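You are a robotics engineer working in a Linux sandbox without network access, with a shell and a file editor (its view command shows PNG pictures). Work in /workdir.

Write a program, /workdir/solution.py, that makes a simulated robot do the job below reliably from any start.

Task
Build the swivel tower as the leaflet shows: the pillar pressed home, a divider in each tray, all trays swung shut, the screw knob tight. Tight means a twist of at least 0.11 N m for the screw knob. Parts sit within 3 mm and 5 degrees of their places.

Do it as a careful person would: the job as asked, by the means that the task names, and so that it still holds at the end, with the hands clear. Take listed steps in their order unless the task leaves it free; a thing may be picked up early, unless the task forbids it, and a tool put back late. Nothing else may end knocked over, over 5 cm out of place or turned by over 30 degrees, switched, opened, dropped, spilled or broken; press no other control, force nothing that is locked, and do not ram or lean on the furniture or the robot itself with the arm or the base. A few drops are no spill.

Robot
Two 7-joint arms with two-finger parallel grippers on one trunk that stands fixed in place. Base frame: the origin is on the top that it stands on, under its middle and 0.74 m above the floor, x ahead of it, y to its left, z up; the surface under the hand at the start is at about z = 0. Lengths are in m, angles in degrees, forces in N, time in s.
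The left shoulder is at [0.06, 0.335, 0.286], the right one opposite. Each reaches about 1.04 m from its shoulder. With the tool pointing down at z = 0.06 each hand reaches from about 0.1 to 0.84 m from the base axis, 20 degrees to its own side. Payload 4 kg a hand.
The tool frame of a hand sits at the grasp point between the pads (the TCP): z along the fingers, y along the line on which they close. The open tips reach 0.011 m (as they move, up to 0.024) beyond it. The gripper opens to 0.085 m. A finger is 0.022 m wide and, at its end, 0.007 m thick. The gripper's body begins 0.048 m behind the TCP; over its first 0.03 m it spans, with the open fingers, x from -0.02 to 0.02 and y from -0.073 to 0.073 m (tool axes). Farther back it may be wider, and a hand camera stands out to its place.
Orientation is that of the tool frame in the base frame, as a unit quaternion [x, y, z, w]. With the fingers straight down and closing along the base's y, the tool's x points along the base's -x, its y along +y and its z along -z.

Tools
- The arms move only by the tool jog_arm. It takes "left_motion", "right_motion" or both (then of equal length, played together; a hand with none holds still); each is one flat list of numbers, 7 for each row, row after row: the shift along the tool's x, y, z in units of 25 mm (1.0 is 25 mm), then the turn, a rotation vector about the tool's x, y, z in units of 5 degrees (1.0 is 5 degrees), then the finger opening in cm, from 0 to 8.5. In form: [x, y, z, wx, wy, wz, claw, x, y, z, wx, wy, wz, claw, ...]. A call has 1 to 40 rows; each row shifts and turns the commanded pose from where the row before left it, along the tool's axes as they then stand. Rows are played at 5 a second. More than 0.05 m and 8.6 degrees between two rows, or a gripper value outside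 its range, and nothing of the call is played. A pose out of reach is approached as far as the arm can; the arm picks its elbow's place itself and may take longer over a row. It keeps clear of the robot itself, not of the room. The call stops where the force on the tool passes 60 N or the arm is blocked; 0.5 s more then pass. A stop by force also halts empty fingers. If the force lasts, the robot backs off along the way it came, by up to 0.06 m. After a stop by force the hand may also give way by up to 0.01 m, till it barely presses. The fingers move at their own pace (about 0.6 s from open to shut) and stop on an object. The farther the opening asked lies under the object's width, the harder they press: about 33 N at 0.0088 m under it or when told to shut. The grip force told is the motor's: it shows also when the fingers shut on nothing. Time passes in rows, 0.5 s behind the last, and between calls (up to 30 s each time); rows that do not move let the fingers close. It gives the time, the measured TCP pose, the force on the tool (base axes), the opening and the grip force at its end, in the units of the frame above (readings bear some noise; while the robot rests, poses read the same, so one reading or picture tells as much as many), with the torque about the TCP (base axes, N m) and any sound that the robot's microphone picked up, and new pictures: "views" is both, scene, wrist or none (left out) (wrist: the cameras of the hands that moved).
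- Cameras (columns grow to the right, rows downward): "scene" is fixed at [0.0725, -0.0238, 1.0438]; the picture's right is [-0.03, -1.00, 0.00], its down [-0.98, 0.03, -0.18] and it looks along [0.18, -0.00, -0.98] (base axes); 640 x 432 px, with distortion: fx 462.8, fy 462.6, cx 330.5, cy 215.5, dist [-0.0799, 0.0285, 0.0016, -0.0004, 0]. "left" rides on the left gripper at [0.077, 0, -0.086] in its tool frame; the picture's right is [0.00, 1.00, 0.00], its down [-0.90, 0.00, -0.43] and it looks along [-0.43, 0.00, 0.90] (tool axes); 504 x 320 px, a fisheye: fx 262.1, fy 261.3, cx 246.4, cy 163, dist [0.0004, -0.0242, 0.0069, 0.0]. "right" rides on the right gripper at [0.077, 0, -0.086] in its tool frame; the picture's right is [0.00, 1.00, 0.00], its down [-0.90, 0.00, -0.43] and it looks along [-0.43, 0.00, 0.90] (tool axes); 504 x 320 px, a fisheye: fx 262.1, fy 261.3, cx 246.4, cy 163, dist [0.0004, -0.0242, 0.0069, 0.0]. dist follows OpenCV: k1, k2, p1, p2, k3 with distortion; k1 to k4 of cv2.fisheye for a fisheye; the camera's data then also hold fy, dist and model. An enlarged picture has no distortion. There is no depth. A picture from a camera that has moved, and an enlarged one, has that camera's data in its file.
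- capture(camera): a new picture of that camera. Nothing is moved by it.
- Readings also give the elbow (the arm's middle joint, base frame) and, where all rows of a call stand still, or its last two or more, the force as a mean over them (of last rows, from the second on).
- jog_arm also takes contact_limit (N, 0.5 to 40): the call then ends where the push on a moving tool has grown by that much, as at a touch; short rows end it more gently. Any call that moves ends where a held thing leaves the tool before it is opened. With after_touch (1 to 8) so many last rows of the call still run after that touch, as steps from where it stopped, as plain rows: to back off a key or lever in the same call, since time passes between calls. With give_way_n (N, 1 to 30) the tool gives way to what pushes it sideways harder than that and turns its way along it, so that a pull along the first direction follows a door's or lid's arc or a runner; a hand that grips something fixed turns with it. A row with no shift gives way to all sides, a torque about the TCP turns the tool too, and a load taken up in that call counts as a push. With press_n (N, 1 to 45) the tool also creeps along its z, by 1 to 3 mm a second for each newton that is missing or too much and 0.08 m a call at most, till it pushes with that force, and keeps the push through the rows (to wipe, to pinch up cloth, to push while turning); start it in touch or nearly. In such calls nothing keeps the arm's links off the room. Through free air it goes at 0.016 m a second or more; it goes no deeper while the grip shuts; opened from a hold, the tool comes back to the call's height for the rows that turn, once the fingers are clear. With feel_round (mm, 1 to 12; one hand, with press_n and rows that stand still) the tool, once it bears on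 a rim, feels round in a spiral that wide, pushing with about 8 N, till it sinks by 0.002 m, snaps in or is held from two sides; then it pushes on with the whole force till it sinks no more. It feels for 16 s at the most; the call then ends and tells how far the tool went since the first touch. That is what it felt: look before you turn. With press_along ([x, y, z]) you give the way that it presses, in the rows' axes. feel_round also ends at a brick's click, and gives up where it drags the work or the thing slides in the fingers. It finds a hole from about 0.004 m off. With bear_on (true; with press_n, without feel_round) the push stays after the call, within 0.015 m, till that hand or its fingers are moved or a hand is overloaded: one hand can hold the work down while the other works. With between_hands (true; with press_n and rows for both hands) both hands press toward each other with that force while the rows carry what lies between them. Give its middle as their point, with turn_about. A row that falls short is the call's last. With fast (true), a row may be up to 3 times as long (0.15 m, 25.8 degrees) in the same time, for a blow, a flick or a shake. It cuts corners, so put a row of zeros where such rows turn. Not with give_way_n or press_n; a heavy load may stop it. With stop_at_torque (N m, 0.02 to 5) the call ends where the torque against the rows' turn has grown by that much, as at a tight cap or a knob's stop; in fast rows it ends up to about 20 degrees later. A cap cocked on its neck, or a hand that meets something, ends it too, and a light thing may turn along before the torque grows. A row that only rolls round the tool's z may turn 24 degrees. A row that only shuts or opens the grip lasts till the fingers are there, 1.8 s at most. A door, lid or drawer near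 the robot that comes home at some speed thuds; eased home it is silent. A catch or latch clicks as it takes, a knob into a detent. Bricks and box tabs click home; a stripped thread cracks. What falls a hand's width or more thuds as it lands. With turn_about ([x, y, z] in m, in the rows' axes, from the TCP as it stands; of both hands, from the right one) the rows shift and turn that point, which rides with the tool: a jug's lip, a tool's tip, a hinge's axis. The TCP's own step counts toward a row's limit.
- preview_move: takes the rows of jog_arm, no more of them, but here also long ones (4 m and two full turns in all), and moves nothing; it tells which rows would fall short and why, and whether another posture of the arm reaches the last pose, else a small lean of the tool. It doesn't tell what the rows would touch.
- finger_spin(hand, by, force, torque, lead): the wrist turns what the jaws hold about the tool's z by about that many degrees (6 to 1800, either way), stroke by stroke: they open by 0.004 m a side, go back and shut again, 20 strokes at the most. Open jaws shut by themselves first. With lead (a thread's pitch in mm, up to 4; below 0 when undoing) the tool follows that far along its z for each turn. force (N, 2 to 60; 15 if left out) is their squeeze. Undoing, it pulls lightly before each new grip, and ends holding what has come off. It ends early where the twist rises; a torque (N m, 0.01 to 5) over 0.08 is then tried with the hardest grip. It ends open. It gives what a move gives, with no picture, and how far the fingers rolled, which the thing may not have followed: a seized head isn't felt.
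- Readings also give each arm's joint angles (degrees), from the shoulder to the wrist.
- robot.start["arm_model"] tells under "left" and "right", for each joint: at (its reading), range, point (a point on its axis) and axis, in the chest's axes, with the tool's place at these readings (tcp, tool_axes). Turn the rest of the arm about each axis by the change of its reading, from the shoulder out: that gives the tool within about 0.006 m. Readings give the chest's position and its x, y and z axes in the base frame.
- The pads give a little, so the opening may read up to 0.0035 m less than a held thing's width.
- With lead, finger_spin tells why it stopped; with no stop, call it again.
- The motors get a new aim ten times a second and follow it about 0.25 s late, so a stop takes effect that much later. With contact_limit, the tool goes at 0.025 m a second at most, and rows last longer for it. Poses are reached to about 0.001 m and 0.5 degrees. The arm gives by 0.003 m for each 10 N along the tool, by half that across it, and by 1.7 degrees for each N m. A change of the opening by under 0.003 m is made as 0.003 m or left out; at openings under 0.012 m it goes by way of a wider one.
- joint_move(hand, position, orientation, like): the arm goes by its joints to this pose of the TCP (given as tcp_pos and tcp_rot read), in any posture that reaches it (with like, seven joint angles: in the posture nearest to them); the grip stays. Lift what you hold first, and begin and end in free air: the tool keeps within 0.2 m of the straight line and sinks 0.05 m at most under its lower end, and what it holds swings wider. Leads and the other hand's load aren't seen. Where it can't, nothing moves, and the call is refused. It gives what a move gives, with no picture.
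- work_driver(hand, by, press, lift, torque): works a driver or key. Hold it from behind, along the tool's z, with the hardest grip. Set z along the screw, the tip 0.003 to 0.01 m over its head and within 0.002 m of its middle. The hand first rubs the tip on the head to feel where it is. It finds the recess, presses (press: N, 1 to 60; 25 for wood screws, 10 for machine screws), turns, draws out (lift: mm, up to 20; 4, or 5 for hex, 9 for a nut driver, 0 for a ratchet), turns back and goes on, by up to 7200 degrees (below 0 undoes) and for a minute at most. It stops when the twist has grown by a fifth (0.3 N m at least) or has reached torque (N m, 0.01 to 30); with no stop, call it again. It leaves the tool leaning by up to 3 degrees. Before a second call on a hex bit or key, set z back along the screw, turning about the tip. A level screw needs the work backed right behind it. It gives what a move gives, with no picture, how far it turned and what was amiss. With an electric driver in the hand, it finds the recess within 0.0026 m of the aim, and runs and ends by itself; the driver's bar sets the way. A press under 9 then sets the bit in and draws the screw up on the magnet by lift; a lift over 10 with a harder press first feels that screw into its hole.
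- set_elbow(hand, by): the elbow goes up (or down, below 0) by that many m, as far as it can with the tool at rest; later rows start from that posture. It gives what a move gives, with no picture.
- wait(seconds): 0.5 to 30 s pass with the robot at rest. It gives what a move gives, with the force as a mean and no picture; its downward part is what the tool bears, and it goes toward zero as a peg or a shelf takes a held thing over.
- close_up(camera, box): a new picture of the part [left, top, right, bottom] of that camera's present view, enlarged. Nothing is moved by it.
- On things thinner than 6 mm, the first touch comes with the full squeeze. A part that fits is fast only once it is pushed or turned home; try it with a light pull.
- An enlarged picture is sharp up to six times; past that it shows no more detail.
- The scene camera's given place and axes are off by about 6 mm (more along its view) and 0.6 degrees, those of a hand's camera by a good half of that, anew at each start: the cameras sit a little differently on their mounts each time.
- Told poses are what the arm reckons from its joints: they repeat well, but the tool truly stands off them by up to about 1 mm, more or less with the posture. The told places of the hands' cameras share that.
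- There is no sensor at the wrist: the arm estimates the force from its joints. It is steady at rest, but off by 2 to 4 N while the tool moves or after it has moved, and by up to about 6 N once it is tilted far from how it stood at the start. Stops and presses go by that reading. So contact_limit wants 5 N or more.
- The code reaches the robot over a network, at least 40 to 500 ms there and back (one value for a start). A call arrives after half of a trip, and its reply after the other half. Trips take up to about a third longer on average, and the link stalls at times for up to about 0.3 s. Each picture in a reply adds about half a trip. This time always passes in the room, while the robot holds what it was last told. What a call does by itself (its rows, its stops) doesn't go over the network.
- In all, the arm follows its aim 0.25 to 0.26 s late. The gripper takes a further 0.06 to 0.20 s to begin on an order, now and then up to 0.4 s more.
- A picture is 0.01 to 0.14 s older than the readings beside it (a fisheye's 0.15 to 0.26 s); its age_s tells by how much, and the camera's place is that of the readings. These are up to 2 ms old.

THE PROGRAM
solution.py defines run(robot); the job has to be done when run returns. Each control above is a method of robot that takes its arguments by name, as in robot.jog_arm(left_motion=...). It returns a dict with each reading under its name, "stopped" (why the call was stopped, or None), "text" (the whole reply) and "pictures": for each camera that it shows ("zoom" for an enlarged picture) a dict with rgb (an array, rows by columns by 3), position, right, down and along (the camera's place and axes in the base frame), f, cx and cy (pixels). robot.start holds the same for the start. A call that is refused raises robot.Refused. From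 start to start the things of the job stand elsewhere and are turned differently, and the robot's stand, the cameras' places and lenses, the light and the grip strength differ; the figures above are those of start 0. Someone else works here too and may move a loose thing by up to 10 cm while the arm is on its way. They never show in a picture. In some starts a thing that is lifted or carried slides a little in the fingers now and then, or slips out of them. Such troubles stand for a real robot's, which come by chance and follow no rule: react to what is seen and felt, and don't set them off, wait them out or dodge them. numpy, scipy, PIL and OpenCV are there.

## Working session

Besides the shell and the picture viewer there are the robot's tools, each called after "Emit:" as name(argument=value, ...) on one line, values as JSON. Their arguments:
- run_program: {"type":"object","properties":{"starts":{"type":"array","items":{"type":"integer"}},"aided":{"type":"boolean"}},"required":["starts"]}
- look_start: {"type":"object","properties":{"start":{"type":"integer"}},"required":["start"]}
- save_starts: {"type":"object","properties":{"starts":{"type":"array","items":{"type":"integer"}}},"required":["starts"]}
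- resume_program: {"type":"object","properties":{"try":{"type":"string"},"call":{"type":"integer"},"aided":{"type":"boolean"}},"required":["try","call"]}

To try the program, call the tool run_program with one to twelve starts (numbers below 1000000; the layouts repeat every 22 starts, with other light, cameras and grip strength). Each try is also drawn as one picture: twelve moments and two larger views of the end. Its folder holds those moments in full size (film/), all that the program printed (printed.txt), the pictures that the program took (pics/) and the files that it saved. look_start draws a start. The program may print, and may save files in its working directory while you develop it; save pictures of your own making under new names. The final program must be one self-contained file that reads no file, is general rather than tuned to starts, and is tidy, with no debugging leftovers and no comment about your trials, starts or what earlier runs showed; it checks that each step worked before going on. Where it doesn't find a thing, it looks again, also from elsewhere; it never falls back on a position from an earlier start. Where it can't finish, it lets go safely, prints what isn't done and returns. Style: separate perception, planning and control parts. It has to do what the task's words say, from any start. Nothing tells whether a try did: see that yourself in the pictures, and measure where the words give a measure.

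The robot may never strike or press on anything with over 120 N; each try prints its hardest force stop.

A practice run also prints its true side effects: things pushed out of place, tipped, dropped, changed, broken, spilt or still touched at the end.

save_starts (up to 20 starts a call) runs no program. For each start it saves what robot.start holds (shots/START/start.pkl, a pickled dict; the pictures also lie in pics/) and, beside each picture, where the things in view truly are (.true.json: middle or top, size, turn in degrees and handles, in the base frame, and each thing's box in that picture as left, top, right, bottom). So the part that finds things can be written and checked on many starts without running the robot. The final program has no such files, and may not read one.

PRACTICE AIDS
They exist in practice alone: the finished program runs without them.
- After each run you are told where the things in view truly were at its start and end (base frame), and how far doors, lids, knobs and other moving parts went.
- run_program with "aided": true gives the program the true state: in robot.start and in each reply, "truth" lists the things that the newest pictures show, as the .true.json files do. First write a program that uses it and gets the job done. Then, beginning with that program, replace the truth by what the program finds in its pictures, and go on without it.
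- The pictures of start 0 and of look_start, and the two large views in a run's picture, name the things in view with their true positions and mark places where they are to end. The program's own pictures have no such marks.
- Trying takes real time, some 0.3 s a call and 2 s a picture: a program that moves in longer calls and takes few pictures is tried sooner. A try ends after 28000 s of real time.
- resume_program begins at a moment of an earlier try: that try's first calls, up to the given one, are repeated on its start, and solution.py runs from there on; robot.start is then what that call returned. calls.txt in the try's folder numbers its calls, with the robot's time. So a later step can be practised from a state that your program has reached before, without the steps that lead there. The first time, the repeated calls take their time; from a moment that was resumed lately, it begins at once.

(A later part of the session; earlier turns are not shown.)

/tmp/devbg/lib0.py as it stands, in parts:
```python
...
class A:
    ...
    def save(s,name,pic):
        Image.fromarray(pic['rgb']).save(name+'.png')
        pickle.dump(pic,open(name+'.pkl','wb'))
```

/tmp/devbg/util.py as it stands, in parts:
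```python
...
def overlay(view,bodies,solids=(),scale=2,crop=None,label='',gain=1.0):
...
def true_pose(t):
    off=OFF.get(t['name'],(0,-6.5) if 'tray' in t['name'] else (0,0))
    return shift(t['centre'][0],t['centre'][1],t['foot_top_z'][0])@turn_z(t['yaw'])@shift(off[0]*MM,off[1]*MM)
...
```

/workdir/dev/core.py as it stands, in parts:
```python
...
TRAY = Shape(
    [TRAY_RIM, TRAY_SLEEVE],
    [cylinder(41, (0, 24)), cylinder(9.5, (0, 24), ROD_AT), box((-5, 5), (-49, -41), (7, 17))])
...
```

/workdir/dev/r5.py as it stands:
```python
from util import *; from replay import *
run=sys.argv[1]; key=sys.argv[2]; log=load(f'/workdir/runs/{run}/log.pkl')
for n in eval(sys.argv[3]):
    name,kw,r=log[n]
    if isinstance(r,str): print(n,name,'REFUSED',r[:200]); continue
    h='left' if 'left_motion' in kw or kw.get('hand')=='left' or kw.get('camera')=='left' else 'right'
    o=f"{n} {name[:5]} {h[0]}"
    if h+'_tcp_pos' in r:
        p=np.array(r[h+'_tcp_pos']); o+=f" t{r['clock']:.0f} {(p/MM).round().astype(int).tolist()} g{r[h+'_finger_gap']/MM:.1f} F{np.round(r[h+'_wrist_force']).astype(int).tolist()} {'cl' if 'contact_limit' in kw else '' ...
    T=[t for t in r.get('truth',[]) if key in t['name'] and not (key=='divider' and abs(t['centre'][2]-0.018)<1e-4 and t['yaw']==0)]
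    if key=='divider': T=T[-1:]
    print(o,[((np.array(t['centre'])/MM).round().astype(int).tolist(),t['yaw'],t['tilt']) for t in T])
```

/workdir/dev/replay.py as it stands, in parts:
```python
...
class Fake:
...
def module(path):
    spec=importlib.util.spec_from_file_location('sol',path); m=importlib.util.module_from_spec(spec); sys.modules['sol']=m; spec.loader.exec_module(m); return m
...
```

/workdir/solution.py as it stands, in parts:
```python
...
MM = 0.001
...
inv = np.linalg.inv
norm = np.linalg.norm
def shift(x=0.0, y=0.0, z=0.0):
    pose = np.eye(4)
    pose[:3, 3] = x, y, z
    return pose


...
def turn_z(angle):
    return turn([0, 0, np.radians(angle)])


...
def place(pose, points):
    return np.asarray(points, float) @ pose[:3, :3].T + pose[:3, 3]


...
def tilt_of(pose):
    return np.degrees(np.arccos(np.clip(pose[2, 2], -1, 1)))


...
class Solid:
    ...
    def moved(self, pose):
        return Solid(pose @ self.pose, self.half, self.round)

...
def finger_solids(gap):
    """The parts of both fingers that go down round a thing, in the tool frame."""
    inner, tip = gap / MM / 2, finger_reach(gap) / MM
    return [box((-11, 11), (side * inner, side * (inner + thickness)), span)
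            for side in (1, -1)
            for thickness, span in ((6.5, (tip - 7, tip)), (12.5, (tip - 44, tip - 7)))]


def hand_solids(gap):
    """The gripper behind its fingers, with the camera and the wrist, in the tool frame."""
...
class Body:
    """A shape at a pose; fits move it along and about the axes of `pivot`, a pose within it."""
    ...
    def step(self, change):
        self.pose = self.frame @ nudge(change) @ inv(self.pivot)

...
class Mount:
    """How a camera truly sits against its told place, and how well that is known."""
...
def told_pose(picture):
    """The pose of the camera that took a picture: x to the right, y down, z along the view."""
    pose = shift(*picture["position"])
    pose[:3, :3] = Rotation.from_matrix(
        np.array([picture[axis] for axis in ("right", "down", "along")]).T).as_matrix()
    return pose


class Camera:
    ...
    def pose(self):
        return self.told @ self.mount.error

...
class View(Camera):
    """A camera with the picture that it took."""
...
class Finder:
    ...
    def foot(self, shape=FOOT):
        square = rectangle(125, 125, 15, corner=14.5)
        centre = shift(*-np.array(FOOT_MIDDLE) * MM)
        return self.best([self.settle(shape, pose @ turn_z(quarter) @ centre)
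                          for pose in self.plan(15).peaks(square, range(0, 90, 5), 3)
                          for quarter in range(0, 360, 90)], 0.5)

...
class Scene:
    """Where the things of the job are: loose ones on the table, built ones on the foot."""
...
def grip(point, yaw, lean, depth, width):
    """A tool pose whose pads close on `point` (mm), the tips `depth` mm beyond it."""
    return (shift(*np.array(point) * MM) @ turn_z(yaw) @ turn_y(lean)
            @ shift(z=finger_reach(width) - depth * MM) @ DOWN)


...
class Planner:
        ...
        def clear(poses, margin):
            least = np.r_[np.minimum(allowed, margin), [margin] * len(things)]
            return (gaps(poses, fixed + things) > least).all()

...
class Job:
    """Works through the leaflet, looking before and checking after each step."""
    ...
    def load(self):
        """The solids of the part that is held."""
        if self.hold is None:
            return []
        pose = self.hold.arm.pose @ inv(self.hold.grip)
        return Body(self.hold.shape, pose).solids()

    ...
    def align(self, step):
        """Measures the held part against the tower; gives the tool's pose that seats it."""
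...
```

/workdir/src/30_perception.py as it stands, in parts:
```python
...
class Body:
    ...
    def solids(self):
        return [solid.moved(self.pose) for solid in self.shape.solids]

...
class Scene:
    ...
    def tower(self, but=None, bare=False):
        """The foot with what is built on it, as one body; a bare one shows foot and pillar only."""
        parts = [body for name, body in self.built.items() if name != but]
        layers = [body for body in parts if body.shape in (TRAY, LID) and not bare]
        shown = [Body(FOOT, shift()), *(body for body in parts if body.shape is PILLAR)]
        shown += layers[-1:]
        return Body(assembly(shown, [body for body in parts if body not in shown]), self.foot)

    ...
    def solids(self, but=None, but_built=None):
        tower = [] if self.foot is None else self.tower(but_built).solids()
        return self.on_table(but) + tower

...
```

```bash
cd /workdir/dev; python r5.py 017_start10 blue 'range(28,40)'; python r5.py 017_start10 green 'range(98,126)'; python r5.py 017_start10 yellow 'range(153,205)'
```

```text
28 jog_a l t59 [218, 34, 150] g24.5 F[0, 0, -1]    [([67, -183, 12], -48.0, 0)]
29 jog_a l t60 [218, 34, 196] g24.5 F[1, -1, 0]    [([67, -183, 12], -48.0, 0)]
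30 close l [([67, -183, 12], -48.0, 0)]
31 jog_a r t73 [145, -822, 321] g85.3 F[0, 2, 0]    [([67, -183, 12], -48.0, 0)]
32 jog_a l t75 [58, -149, 93] g17.6 F[0, 0, 0]    [([67, -183, 12], -48.0, 0)]
33 close l [([67, -183, 12], -48.0, 0)]
34 jog_a l t76 [56, -149, 56] g17.6 F[0, 0, 0]    [([97, -220, 12], -46.0, 0)]
35 jog_a l t78 [57, -149, 35] g17.6 F[1, 0, 1] cl   [([99, -223, 12], -46.0, 0)]
36 jog_a l t79 [57, -149, 35] g0.0 F[1, 0, 1]    [([99, -223, 12], -46.0, 0)]
37 jog_a l t80 [57, -149, 35] g0.0 F[1, 0, 1]    [([99, -223, 12], -46.0, 0)]
38 jog_a l t81 [57, -149, 35] g18.0 F[1, 0, 1]    [([99, -223, 12], -46.0, 0)]
39 jog_a l t83 [57, -149, 64] g18.0 F[0, -1, -1] cl   [([99, -223, 12], -46.0, 0)]
98 jog_a r t199 [154, 254, 94] g17.6 F[1, 0, 0]    [([183, 285, 12], -100.0, 0)]
99 close r [([183, 285, 12], -100.0, 0)]
100 jog_a r t200 [153, 253, 57] g17.6 F[1, 2, 1]    [([183, 285, 12], -100.0, 0)]
101 jog_a r t202 [153, 254, 34] g17.6 F[1, 1, 2] cl   [([183, 285, 12], -100.0, 0)]
102 jog_a r t203 [153, 254, 34] g4.3 F[1, 1, 2]    [([182, 284, 13], -99.0, 1)]
103 jog_a r t204 [153, 253, 51] g4.3 F[1, 1, 0] cl   [([182, 283, 29], -99.0, 2)]
104 jog_a r t205 [153, 253, 81] g4.3 F[2, 1, 0]    [([182, 284, 60], -99.0, 2)]
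105 jog_a r t208 [187, -43, 211] g4.3 F[0, 0, 0]    [([200, -4, 190], -76.0, 2)]
106 captu r [([200, -4, 190], -76.0, 2)]
107 jog_a r t211 [220, 0, 340] g4.3 F[1, 1, 0]    [([254, 25, 320], -105.0, 12)]
108 captu r [([254, 25, 320], -105.0, 12)]
109 jog_a r t215 [220, 0, 340] g4.3 F[0, 1, 0]    [([185, 23, 320], 5.0, 12)]
110 captu r [([185, 23, 320], 5.0, 12)]
111 jog_a r t219 [220, 0, 340] g4.3 F[1, 1, 0]    [([210, -42, 320], 115.0, 12)]
112 captu r [([210, -42, 320], 115.0, 12)]
113 jog_a r t223 [220, -200, 340] g4.3 F[1, 2, 0]    [([193, -234, 320], 91.0, 12)]
114 captu r [([193, -234, 320], 91.0, 12)]
115 jog_a r t227 [220, -199, 340] g4.3 F[1, 0, 1]    [([197, -164, 320], -19.0, 12)]
116 captu r [([197, -164, 320], -19.0, 12)]
117 jog_a r t230 [220, -200, 340] g4.3 F[1, 0, 0]    [([261, -191, 320], -129.0, 12)]
118 captu r [([261, -191, 320], -129.0, 12)]
119 jog_a r t236 [206, -37, 210] g4.3 F[0, 1, 0]    [([210, 4, 190], -63.0, 2)]
120 captu r [([210, 4, 190], -63.0, 2)]
121 jog_a r t238 [240, -40, 195] g4.3 F[1, 1, 1]    [([245, 1, 174], -63.0, 2)]
122 close r [([245, 1, 175], -63.0, 2)]
123 jog_a r t239 [244, -41, 190] g4.3 F[1, 1, 1]    [([246, 0, 168], -59.0, 0)]
124 jog_a r t242 [245, -41, 161] g4.3 F[1, 2, 1] cl   [([247, -1, 139], -59.0, 0)]
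125 close r [([247, -1, 139], -59.0, 0)]
153 close l [([258, -155, 12], 76.0, 0)]
154 jog_a l t288 [298, -136, 57] g18.0 F[0, 1, 1]    [([258, -155, 12], 76.0, 0)]
155 jog_a l t290 [299, -136, 35] g18.0 F[0, 0, 3] cl   [([258, -155, 12], 76.0, 0)]
156 jog_a l t291 [299, -136, 35] g4.3 F[0, 0, 3]    [([258, -155, 12], 77.0, 0)]
157 jog_a l t293 [300, -137, 52] g4.3 F[0, 0, -1] cl   [([259, -156, 29], 77.0, 0)]
158 jog_a l t294 [300, -136, 82] g4.3 F[0, 0, -1]    [([259, -155, 59], 77.0, 0)]
159 jog_a l t296 [299, -136, 232] g4.3 F[0, 0, 1]    [([259, -156, 209], 77.0, 0)]
160 joint l t304 [292, -58, 231] g4.0 F[0, -1, 1]    [([310, -19, 208], -60.0, 0)]
161 jog_a l t305 [292, -58, 231] g4.0 F[0, -1, 1]    [([310, -19, 208], -60.0, 0)]
162 jog_a l t306 [292, -58, 211] g4.0 F[0, 0, 1]    [([310, -19, 188], -60.0, 0)]
163 captu l [([310, -19, 188], -60.0, 0)]
164 jog_a l t308 [226, -35, 196] g4.0 F[1, 0, 1]    [([245, 5, 173], -60.0, 0)]
165 close l [([245, 5, 173], -60.0, 0)]
166 jog_a l t310 [231, -39, 190] g4.0 F[0, 0, 1]    [([247, 1, 167], -57.0, 0)]
167 jog_a l t312 [230, -40, 164] g5.8 F[0, -2, 7] cl   [([246, 1, 149], -56.0, 10)]
168 close l [([246, 1, 149], -56.0, 10)]
169 jog_a l t314 [230, -40, 164] g5.8 F[0, -2, 7]    [([246, 1, 149], -56.0, 10)]
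170 jog_a l t315 [230, -39, 192] g4.0 F[0, 0, -1] cl   [([246, 1, 170], -56.0, 3)]
171 jog_a l t316 [230, -40, 208] g4.0 F[1, 0, 0]    [([247, 1, 186], -56.0, 3)]
172 jog_a l t318 [291, -58, 212] g4.0 F[0, 1, 0]    [([310, -19, 189], -61.0, 3)]
173 captu l [([310, -19, 189], -61.0, 3)]
174 jog_a l t320 [224, -34, 196] g4.0 F[0, 1, 2]    [([244, 5, 179], -61.0, 0)]
175 close l [([244, 5, 179], -61.0, 0)]
176 jog_a l t321 [231, -40, 190] g4.0 F[0, 0, 1]    [([246, 0, 173], -54.0, 4)]
177 jog_a l t324 [230, -41, 168] g4.0 F[0, -1, 3] cl nd): the force on the tool changed  [([246, -1, 152], -54.0, 5)]
178 jog_a l t325 [230, -41, 169] g4.0 F[1, -1, 2]    [([246, -1, 153], -54.0, 4)]
179 jog_a l t327 [231, -41, 198] g4.0 F[0, 0, 0] cl   [([246, 0, 181], -54.0, 4)]
180 jog_a l t328 [231, -40, 210] g4.0 F[0, 0, -1]    [([246, 0, 193], -54.0, 4)]
181 jog_a l t329 [280, -95, 210] g4.0 F[0, 1, 2]    [([298, -56, 193], -58.0, 4)]
182 captu l [([298, -56, 193], -58.0, 4)]
183 jog_a l t331 [227, -34, 196] g4.0 F[-1, 0, 1]    [([245, 6, 179], -58.0, 5)]
184 close l [([245, 6, 179], -58.0, 5)]
185 jog_a l t333 [232, -39, 186] g4.0 F[0, 0, 1]    [([245, 2, 169], -53.0, 1)]
186 jog_a l t334 [232, -40, 180] g4.3 F[-1, -1, 3] cl d): the force on the tool changed   [([245, 1, 164], -52.0, 1)]
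187 jog_a l t335 [232, -40, 180] g4.3 F[-1, -1, 4]    [([245, 1, 164], -52.0, 1)]
188 jog_a l t337 [232, -39, 205] g4.0 F[0, 1, -1] cl   [([246, 2, 188], -52.0, 1)]
189 jog_a l t338 [232, -39, 205] g4.0 F[0, 1, -1]    [([246, 2, 188], -52.0, 1)]
190 jog_a l t340 [295, -55, 207] g4.0 F[-1, 1, 2]    [([311, -15, 189], -57.0, 1)]
191 captu l [([311, -15, 189], -57.0, 1)]
192 jog_a l t342 [228, -34, 192] g4.0 F[1, 1, 0]    [([245, 5, 175], -57.0, 1)]
193 close l [([245, 5, 174], -57.0, 1)]
194 jog_a l t343 [234, -39, 186] g4.0 F[-2, 0, 0]    [([248, 2, 168], -54.0, 1)]
195 jog_a l t345 [233, -39, 171] g4.0 F[-1, 0, 2] cl d): the force on the tool changed   [([248, 1, 155], -54.0, 0)]
196 jog_a l t346 [233, -39, 171] g4.0 F[-1, 0, 3]    [([248, 1, 155], -54.0, 0)]
197 jog_a l t348 [234, -39, 201] g4.0 F[0, 0, -1] cl   [([248, 2, 183], -54.0, 1)]
198 jog_a l t349 [234, -39, 205] g4.0 F[0, 0, 0]    [([248, 2, 188], -54.0, 1)]
199 jog_a l t350 [293, -56, 206] g4.0 F[0, 1, 0]    [([311, -18, 189], -59.0, 1)]
200 captu l [([311, -18, 189], -59.0, 1)]
201 jog_a l t352 [226, -34, 191] g4.0 F[1, 0, 2]    [([244, 5, 173], -59.0, 1)]
202 close l [([244, 5, 173], -59.0, 1)]
203 jog_a l t354 [230, -38, 185] g4.0 F[-1, 0, 1]    [([247, 2, 168], -58.0, 1)]
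204 jog_a l t356 [230, -37, 156] g4.0 F[0, -1, 1] cl   [([247, 2, 139], -58.0, 1)]
```

```bash
cd /workdir/dev; python r5.py 017_start10 foot 'range(100,290,6)' | sed 's/F\[.*\] \(cl\)\? *\(stop[^[]*\)\?\[/[/' | cut -c1-110; python r5.py 017_start10 orange 'range(236,275)'
```

```text
100 jog_a r t200 [153, 253, 57] g17.6 [([244, 9, 76], -64.0, 0)]
106 captu r [([244, 9, 76], -64.0, 0)]
112 captu r [([244, 9, 76], -64.0, 0)]
118 captu r [([244, 9, 76], -64.0, 0)]
124 jog_a r t242 [245, -41, 161] g4.3 [([244, 9, 76], -64.0, 0)]
130 jog_a r t252 [240, -37, 198] g14.0 [([245, 9, 76], -63.0, 0)]
136 jog_a l t264 [416, -260, 44] g14.8 [([245, 9, 76], -63.0, 0)]
142 jog_a l t273 [247, -14, 109] g3.2 [([245, 9, 76], -63.0, 0)]
148 jog_a l t281 [245, -10, 80] g11.9 [([244, 11, 76], -64.0, 0)]
154 jog_a l t288 [298, -136, 57] g18.0 [([244, 11, 76], -64.0, 0)]
160 joint l t304 [292, -58, 231] g4.0 [([244, 11, 76], -64.0, 0)]
166 jog_a l t310 [231, -39, 190] g4.0 [([244, 11, 76], -64.0, 0)]
172 jog_a l t318 [291, -58, 212] g4.0 [([244, 11, 76], -64.0, 0)]
178 jog_a l t325 [230, -41, 169] g4.0 [([244, 11, 76], -64.0, 0)]
184 close l [([244, 12, 76], -63.0, 0)]
190 jog_a l t340 [295, -55, 207] g4.0 [([245, 12, 76], -63.0, 0)]
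196 jog_a l t346 [233, -39, 171] g4.0 [([245, 12, 76], -63.0, 0)]
202 close l [([245, 12, 76], -63.0, 0)]
208 jog_a l t363 [225, -32, 94] g14.0 [([245, 12, 76], -63.0, 0)]
214 jog_a l t370 [416, -285, 66] g14.0 [([245, 12, 76], -63.0, 0)]
220 captu l [([245, 12, 76], -63.0, 0)]
226 jog_a l t388 [244, -8, 151] g3.2 [([242, 14, 76], -64.0, 0)]
232 jog_a l t395 [240, -3, 131] g3.2 [([241, 15, 76], -65.0, 0)]
238 jog_a l t404 [242, -3, 198] g11.9 [([241, 19, 76], -64.0, 0)]
244 jog_a r t418 [189, 116, 40] g18.0 F[0, 2, 0] cl nd): the force on the tool changed  [([241, 19, 76], -64.0
250 close r [([241, 19, 76], -64.0, 0)]
256 jog_a r t434 [160, -65, 212] g4.0 [([241, 19, 76], -64.0, 0)]
262 jog_a r t440 [238, -32, 174] g4.0 F[1, -1, 4] cl nd): the force on the tool changed  [([242, 18, 76], -63.
268 jog_a r t448 [234, -28, 197] g4.0 [([242, 19, 76], -63.0, 0)]
274 jog_a r t456 [236, -28, 122] g4.0 [([242, 19, 76], -63.0, 0)]
280 jog_a r t467 [431, -304, 133] g14.0 [([242, 19, 76], -63.0, 0)]
286 captu r [([242, 19, 76], -63.0, 0)]
236 jog_a l t401 [242, -2, 103] g11.9 F[-1, 0, 2]    [([216, 151, 12], -90.0, 0)]
237 jog_a l t402 [242, -2, 134] g11.9 F[-1, 1, 0]    [([216, 151, 12], -90.0, 0)]
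238 jog_a l t404 [242, -3, 198] g11.9 F[0, 0, 0]    [([216, 151, 12], -90.0, 0)]
239 close l [([216, 151, 12], -90.0, 0)]
240 jog_a l t410 [248, 659, 321] g11.9 F[1, 0, 1]    [([216, 151, 12], -90.0, 0)]
241 jog_a r t414 [189, 118, 92] g18.0 F[1, 1, 1]    [([216, 151, 12], -90.0, 0)]
242 close r [([216, 151, 12], -90.0, 0)]
243 jog_a r t416 [189, 116, 56] g18.0 F[1, 1, 1]    [([216, 151, 12], -90.0, 0)]
244 jog_a r t418 [189, 116, 40] g18.0 F[0, 2, 0] cl nd): the force on the tool changed  [([217, 150, 12], -89.0, 0)]
245 jog_a r t418 [189, 117, 41] g18.0 F[0, 2, 0]    [([217, 150, 12], -89.0, 0)]
246 jog_a r t419 [189, 116, 41] g18.0 F[0, 2, 0]    [([217, 150, 12], -89.0, 0)]
247 jog_a r t421 [189, 116, 71] g18.0 F[1, 1, -1] cl   [([217, 150, 12], -89.0, 0)]
248 jog_a r t422 [189, 116, 90] g18.0 F[1, 0, 0]    [([217, 150, 12], -89.0, 0)]
249 jog_a r t424 [189, 116, 95] g18.0 F[0, 1, 0]    [([217, 150, 12], -89.0, 0)]
250 close r [([217, 150, 12], -89.0, 0)]
251 jog_a r t426 [190, 116, 57] g18.0 F[0, 0, 0]    [([217, 150, 12], -89.0, 0)]
252 jog_a r t427 [190, 116, 35] g18.0 F[1, 2, 2] cl   [([217, 150, 12], -89.0, 0)]
253 jog_a r t429 [190, 116, 36] g4.0 F[1, 2, 2]    [([216, 149, 12], -89.0, 0)]
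254 jog_a r t430 [189, 116, 52] g4.0 F[0, 2, 0] cl   [([216, 149, 29], -89.0, 1)]
255 jog_a r t431 [190, 116, 82] g4.0 F[1, 1, 0]    [([216, 149, 58], -89.0, 1)]
256 jog_a r t434 [160, -65, 212] g4.0 F[0, 2, 0]    [([169, -25, 188], -64.0, 0)]
257 captu r [([169, -25, 188], -64.0, 0)]
258 jog_a r t436 [233, -30, 197] g4.0 F[0, 0, 0]    [([241, 11, 174], -63.0, 0)]
259 close r [([241, 11, 174], -63.0, 0)]
260 jog_a r t437 [237, -32, 192] g4.0 F[1, 1, 0]    [([242, 9, 168], -59.0, 0)]
261 jog_a r t438 [237, -31, 192] g4.0 F[0, 2, 1]    [([243, 10, 168], -59.0, 0)]
262 jog_a r t440 [238, -32, 174] g4.0 F[1, -1, 4] cl nd): the force on the tool changed  [([244, 9, 152], -59.0, 2)]
263 jog_a r t442 [237, -32, 173] g4.0 F[2, -1, 1]    [([243, 10, 150], -59.0, 2)]
264 jog_a r t443 [237, -31, 203] g4.0 F[0, 2, -1] cl   [([242, 10, 180], -59.0, 1)]
265 jog_a r t444 [237, -31, 212] g4.0 F[1, 1, -1]    [([243, 10, 189], -59.0, 1)]
266 jog_a r t446 [158, -61, 212] g4.0 F[2, 1, 1]    [([167, -21, 189], -64.0, 1)]
267 captu r [([167, -21, 189], -64.0, 1)]
268 jog_a r t448 [234, -28, 197] g4.0 F[1, 1, 0]    [([242, 13, 174], -62.0, 1)]
269 close r [([242, 13, 174], -62.0, 1)]
270 jog_a r t449 [240, -31, 191] g4.0 F[0, 2, 2]    [([244, 10, 167], -58.0, 1)]
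271 jog_a r t452 [241, -32, 162] g4.0 F[1, 1, 1] cl   [([245, 9, 138], -58.0, 1)]
272 close r [([245, 9, 138], -58.0, 1)]
273 jog_a r t454 [241, -32, 123] g4.0 F[0, 0, 2] cl   [([245, 9, 99], -58.0, 0)]
274 jog_a r t456 [236, -28, 122] g4.0 F[1, 0, 1] cl   [([243, 13, 99], -62.0, 0)]
```

```bash
cd /workdir/dev; cat > r8.py <<'EOF'
"""r8.py runs: for each align of a tray/lid: estimated vs true sleeve-rod offset; caches the inputs."""
from util import *; from replay import *
from cases import tool
def aligns(run):
    f=f'/tmp/al_{run}.pkl'
    try: return pickle.load(open(f,'rb'))
    except FileNotFoundError: pass
    m=module(f'/workdir/runs/{run}/solution.py'); robot=Fake(load(f'/workdir/runs/{run}/log.pkl')); job=m.Job(robot); out=[]; msgs=[]
    m.print=lambda *a,**k: msgs.append((robot.n,a[0]))
    names={getattr(m,k):k for k in ('TRAY','DIVIDER','PILLAR','LID','KNOB','FOOT','STAND','RACK')}
    pack=lambda d:{k:(names[b.shape],b.pose.copy()) for k,b in d.items()}
    refit=job.scene.refit; align=job.align; mh=job.measure_hold; cur={}
    def last(h): return next(x[2] for x in robot.log[robot.n::-1] if isinstance(x[2],dict) and h+'_tcp_pos' in x[2])
    def rf(views,solids,pivot):
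        if len(views)==1 and job.hold: cur.update(over_tool=job.hold.arm.pose.copy(),over_grip=job.hold.grip.copy())
        if len(views)==2: cur.update(foot0=job.scene.foot.copy(),pictures=[v.picture for v in views],built=pack(job.scene.built),loose=pack(job.scene.loose),fixed=pack(job.scene.fixed),pivot=pivot)
        return refit(views,solids,pivot)
    def mh2(step,*p):
        if p: cur['grip0']=job.hold.grip.copy()
        return mh(step,*p)
    def al(step):
        cur.clear(); r=align(step); a=job.hold.arm
        out.append(dict(cur,run=run,n=robot.n,name=step.name,foot=job.scene.foot.copy(),grip=job.hold.grip.copy(),tool=a.pose.copy(),gap=a.gap,side=a.side,mount=(a.mount.error,a.mount.weight),truth=robot.truth,seat=r)); return r
    job.scene.refit=rf; job.align=al; job.measure_hold=mh2
    try: job.run()
    except (End,RuntimeError) as e: pass
    for k,c in enumerate(out):
        nxt=out[k+1]['n'] if k+1<len(out) else 1e9
        c['msg']=[t for n,t in msgs if c['n']<=n<min(nxt,c['n']+9) and t.startswith(c['name'])]
    pickle.dump(out,open(f,'wb')); return out
def tp(c,key,near):
    T=[t for t in c['truth'] if key in t['name']]; return min(T,key=lambda t:norm(np.array(t['centre'])-near))
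def bits(c):
    mount=Mount(1,1); mount.error,mount.weight=c['mount']; sc=Scene(); un=lambda d:{k:Body(globals()[s],p.copy()) for k,(s,p) in d.items()}
    sc.foot,sc.built,sc.loose,sc.fixed=c['foot0'].copy(),un(c['built']),un(c['loose']),un(c['fixed'])
    views=[View(p,mount,[s.moved(t) for s in hand_solids(c['gap'])+finger_solids(c['gap'])]) for p,t in zip(c['pictures'],(c['over_tool'],c['tool']))]
    return sc,views
if __name__=='__main__':
  for run in sys.argv[1:]:
    for c in aligns(run):
        if 'tray' not in c['name'] or 'divider' in c['name']: continue
        P=c['tool']@inv(c['grip']); t=tp(c,c['name'].split()[0]+' round',P[:3,3]); f=tp(c,'foot',P[:3,3])
        Tt=shift(*t['centre'])@turn_z(t['yaw']); sl_t=place(Tt,(0,45.5*MM,0)); sl_e=place(P,(0,52*MM,12*MM))
        rod_t=place(true_pose(f),(0,52*MM,.14)); rod_e=place(c['foot'],(0,52*MM,.14)); F=c['foot'][:3,:3]
        eye=place(inv(c['foot']),told_pose(c['pictures'][1])[:3,3])
        print(run[4:],c['n'],c['name'][:3],c['side'][0],'sleeve',((sl_e-sl_t)@F/MM).round(1),'rod',((rod_e-rod_t)@F/MM).round(1),'diff',((sl_e-sl_t-rod_e+rod_t)@F/MM).round(1)[:2],'eye',(eye/MM).round(),'lean',round(180-tilt_of(c['grip'])),'g',round(np.degrees(np.arctan2(c['grip'][1,3],c['grip'][0,3]))),'FAIL' if c['msg'] else '')
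EOF
export OMP_NUM_THREADS=1; (python r8.py 017_start{1,3,4,10} > /tmp/a.txt & python r8.py 017_start{7,8,9} >/tmp/b.txt; wait); cat /tmp/a.txt /tmp/b.txt
```

```text
start1 48 blu l sleeve [1.1 0.2 1.3] rod [1.  0.6 0.5] diff [ 0.1 -0.5] eye [-86.   1. 281.] lean 0 g -117 
start1 101 gre r sleeve [1.4 0.9 1.8] rod [ 0.5 -0.3  0.5] diff [0.8 1.2] eye [ -6.  86. 282.] lean 0 g 32 
start1 144 yel l sleeve [ 0.2 -0.9  1.3] rod [-0.  -1.8 -0.8] diff [0.3 0.9] eye [ 50. -71. 281.] lean 0 g -121 
start1 186 ora r sleeve [ 0.3 -0.2  1.1] rod [-0.3 -0.3  0.2] diff [0.6 0.1] eye [-84. -20. 281.] lean 0 g 129 
start1 225 red r sleeve [1.8 0.8 1.6] rod [0.6 0.5 0.3] diff [1.2 0.3] eye [  8.  86. 282.] lean 0 g 150 
start3 44 blu l sleeve [-1.5  0.6  1. ] rod [-1.9  0.4  0.6] diff [0.4 0.2] eye [-50. -71. 280.] lean 0 g -61 
start3 88 gre r sleeve [ 1.  -0.9  0.7] rod [-0.2 -1.4 -0.6] diff [1.2 0.5] eye [ 82.  28. 282.] lean 0 g -44 
start3 130 yel l sleeve [-0.6 -0.   0.4] rod [-1.6  0.   0.1] diff [ 1.  -0.1] eye [ -7.  85. 281.] lean 0 g 31 
start3 170 ora r sleeve [-0.8 -0.1  1.3] rod [-1.4 -0.5  1.2] diff [0.7 0.4] eye [-28. -83. 281.] lean 0 g -44 
start3 211 red r sleeve [-0.3  0.1  0.5] rod [-0.9 -0.2  0.4] diff [0.6 0.3] eye [ -7.  86. 282.] lean 0 g 32 
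start4 41 blu l sleeve [ 0.8 -0.5 -1.1] rod [-0.7 -1.1 -0.6] diff [1.5 0.6] eye [ 83.  66. 263.] lean 9 g -28 
start4 95 gre r sleeve [0.3 1.4 0.9] rod [-1.4  0.4 -0. ] diff [1.6 0.9] eye [ -7.  86. 282.] lean 0 g 30 
start4 139 yel l sleeve [-0.3 -0.2  0.8] rod [ 0.7 -0.9 -0.2] diff [-1.   0.7] eye [ 34.  81. 281.] lean 0 g 131 FAIL
start4 148 yel l sleeve [0.6 0.1 0.1] rod [-0.  -0.9 -0.1] diff [0.7 1. ] eye [ 32.  81. 280.] lean 0 g 130 
start4 188 ora l sleeve [-0.2 -1.4  1.1] rod [-1.6 -0.3  0.3] diff [ 1.4 -1.1] eye [-40. -96. 263.] lean 12 g -51 
start4 229 red r sleeve [-0.8  0.8  0.9] rod [-1.4  0.3  0.7] diff [0.6 0.5] eye [-86.   3. 281.] lean 0 g -117 
start10 66 blu l sleeve [-0.9  0.1  0.3] rod [-1.9 -1.1  0.5] diff [1.  1.2] eye [ 86.   2. 281.] lean 0 g -61 
start10 122 gre r sleeve [-0.3 -0.2  1.2] rod [-0.1 -0.5  0.7] diff [-0.3  0.4] eye [ 82.  65. 263.] lean 12 g -25 
start10 165 yel l sleeve [1.7 0.4 1.3] rod [-0.8  0.3  1.1] diff [2.6 0.1] eye [-27. -83. 280.] lean 0 g -48 FAIL
start10 175 yel l sleeve [ 3.5  1.9 -5.2] rod [-0.8  0.3  0.6] diff [4.2 1.6] eye [-30. -82. 281.] lean 4 g -47 FAIL
start10 184 yel l sleeve [3.8 1.6 1.9] rod [-0.7  0.8  1. ] diff [4.5 0.8] eye [-34. -87. 274.] lean 1 g -46 FAIL
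start10 193 yel l sleeve [2.3 1.4 0.2] rod [-1.  0.  1.] diff [3.3 1.4] eye [-29. -81. 277.] lean 1 g -48 FAIL
start10 202 yel l sleeve [-1.1  1.3  0.5] rod [-1.3  0.2  0.9] diff [0.1 1.1] eye [-30. -81. 276.] lean 1 g -51 
start10 259 ora r sleeve [-0.  -0.7  0.7] rod [-2.1 -1.8  1. ] diff [2.1 1.1] eye [ 73.  47. 282.] lean 0 g -30 FAIL
start10 269 ora r sleeve [-0.2 -0.3  1.6] rod [-1.3 -1.3  0.8] diff [1. 1.] eye [ 70.  48. 282.] lean 1 g -30 
start7 43 blu l sleeve [-1.7 -1.3  1.2] rod [-1.2 -1.8  1. ] diff [-0.6  0.5] eye [-50. -71. 281.] lean 0 g -63 
start7 86 gre r sleeve [ 0.7 -0.1  0.9] rod [-0.2 -1.   0.1] diff [1.  0.8] eye [ 87.   2. 282.] lean 0 g -62 
start7 128 yel l sleeve [-0.5 -1.8  1.4] rod [-1.  -2.3  1. ] diff [0.5 0.5] eye [ -4. -87. 281.] lean 0 g -29 
start7 170 ora r sleeve [-0.2 -1.1  0.5] rod [-0.2 -1.3  0.3] diff [0.  0.1] eye [-26. -82. 282.] lean 0 g -44 
start8 40 blu l sleeve [ 0.6 -0.6  1.6] rod [ 0.1 -1.2 -0.2] diff [0.5 0.6] eye [ 83.  63. 263.] lean 12 g -25 
start8 82 gre r sleeve [0.4 0.8 0.3] rod [-0.3 -0.   0.6] diff [0.7 0.9] eye [-15.  65. 295.] lean 12 g 46 
start8 135 yel r sleeve [0.5 0.2 1.6] rod [-0.6 -0.4 -0.1] diff [1.1 0.6] eye [-16.  65. 295.] lean 12 g 45 
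start8 176 ora r sleeve [0.4 0.3 1.2] rod [-0.6 -0.2  0.7] diff [1.  0.5] eye [ -6.  86. 280.] lean 0 g 32 
start8 216 red l sleeve [ 0.2 -0.6  1. ] rod [-0.7 -0.3  0.7] diff [ 0.9 -0.3] eye [-49. -70. 281.] lean 0 g -61 
start9 38 blu r sleeve [-0.9  0.8  1.7] rod [-1.6 -1.9 -0.3] diff [0.7 2.7] eye [ 81. -89. 242.] lean 23 g -106 
start9 79 gre r sleeve [-0.2 -1.6  2.7] rod [-0.8 -2.6  0.1] diff [0.6 1.1] eye [ 84. -61. 264.] lean 11 g 29 
start9 118 yel r sleeve [-1.7 -5.2  3.2] rod [-0.8 -1.8  1.1] diff [-0.9 -3.4] eye [ -22. -117.  241.] lean 23 g -37 FAIL
```

```bash
cd /workdir/dev; cat > t28.py <<'EOF'
from r8 import *
ims=[]
for run,n in (('017_start10',165),('017_start10',259),('017_start9',118),('017_start4',41)):
    c=[c for c in aligns(run) if c['n']==n][0]; sc,views=bits(c); sc.foot=c['foot']
    held=Body(TRAY,c['tool']@inv(c['grip']))
    ims.append(overlay(views[0],[sc.tower(bare=True)],Body(TRAY,c['over_tool']@inv(c['over_grip'])).solids(),scale=3,crop=750,label=f'{run} {n}'))
    ims.append(overlay(views[1],[sc.tower(bare=True),held],scale=1.5,crop=750))
save(ims[:4],2); save(ims[4:],2,'/workdir/dev/v1.png')
EOF
python t28.py
```

```text
(no output)
```

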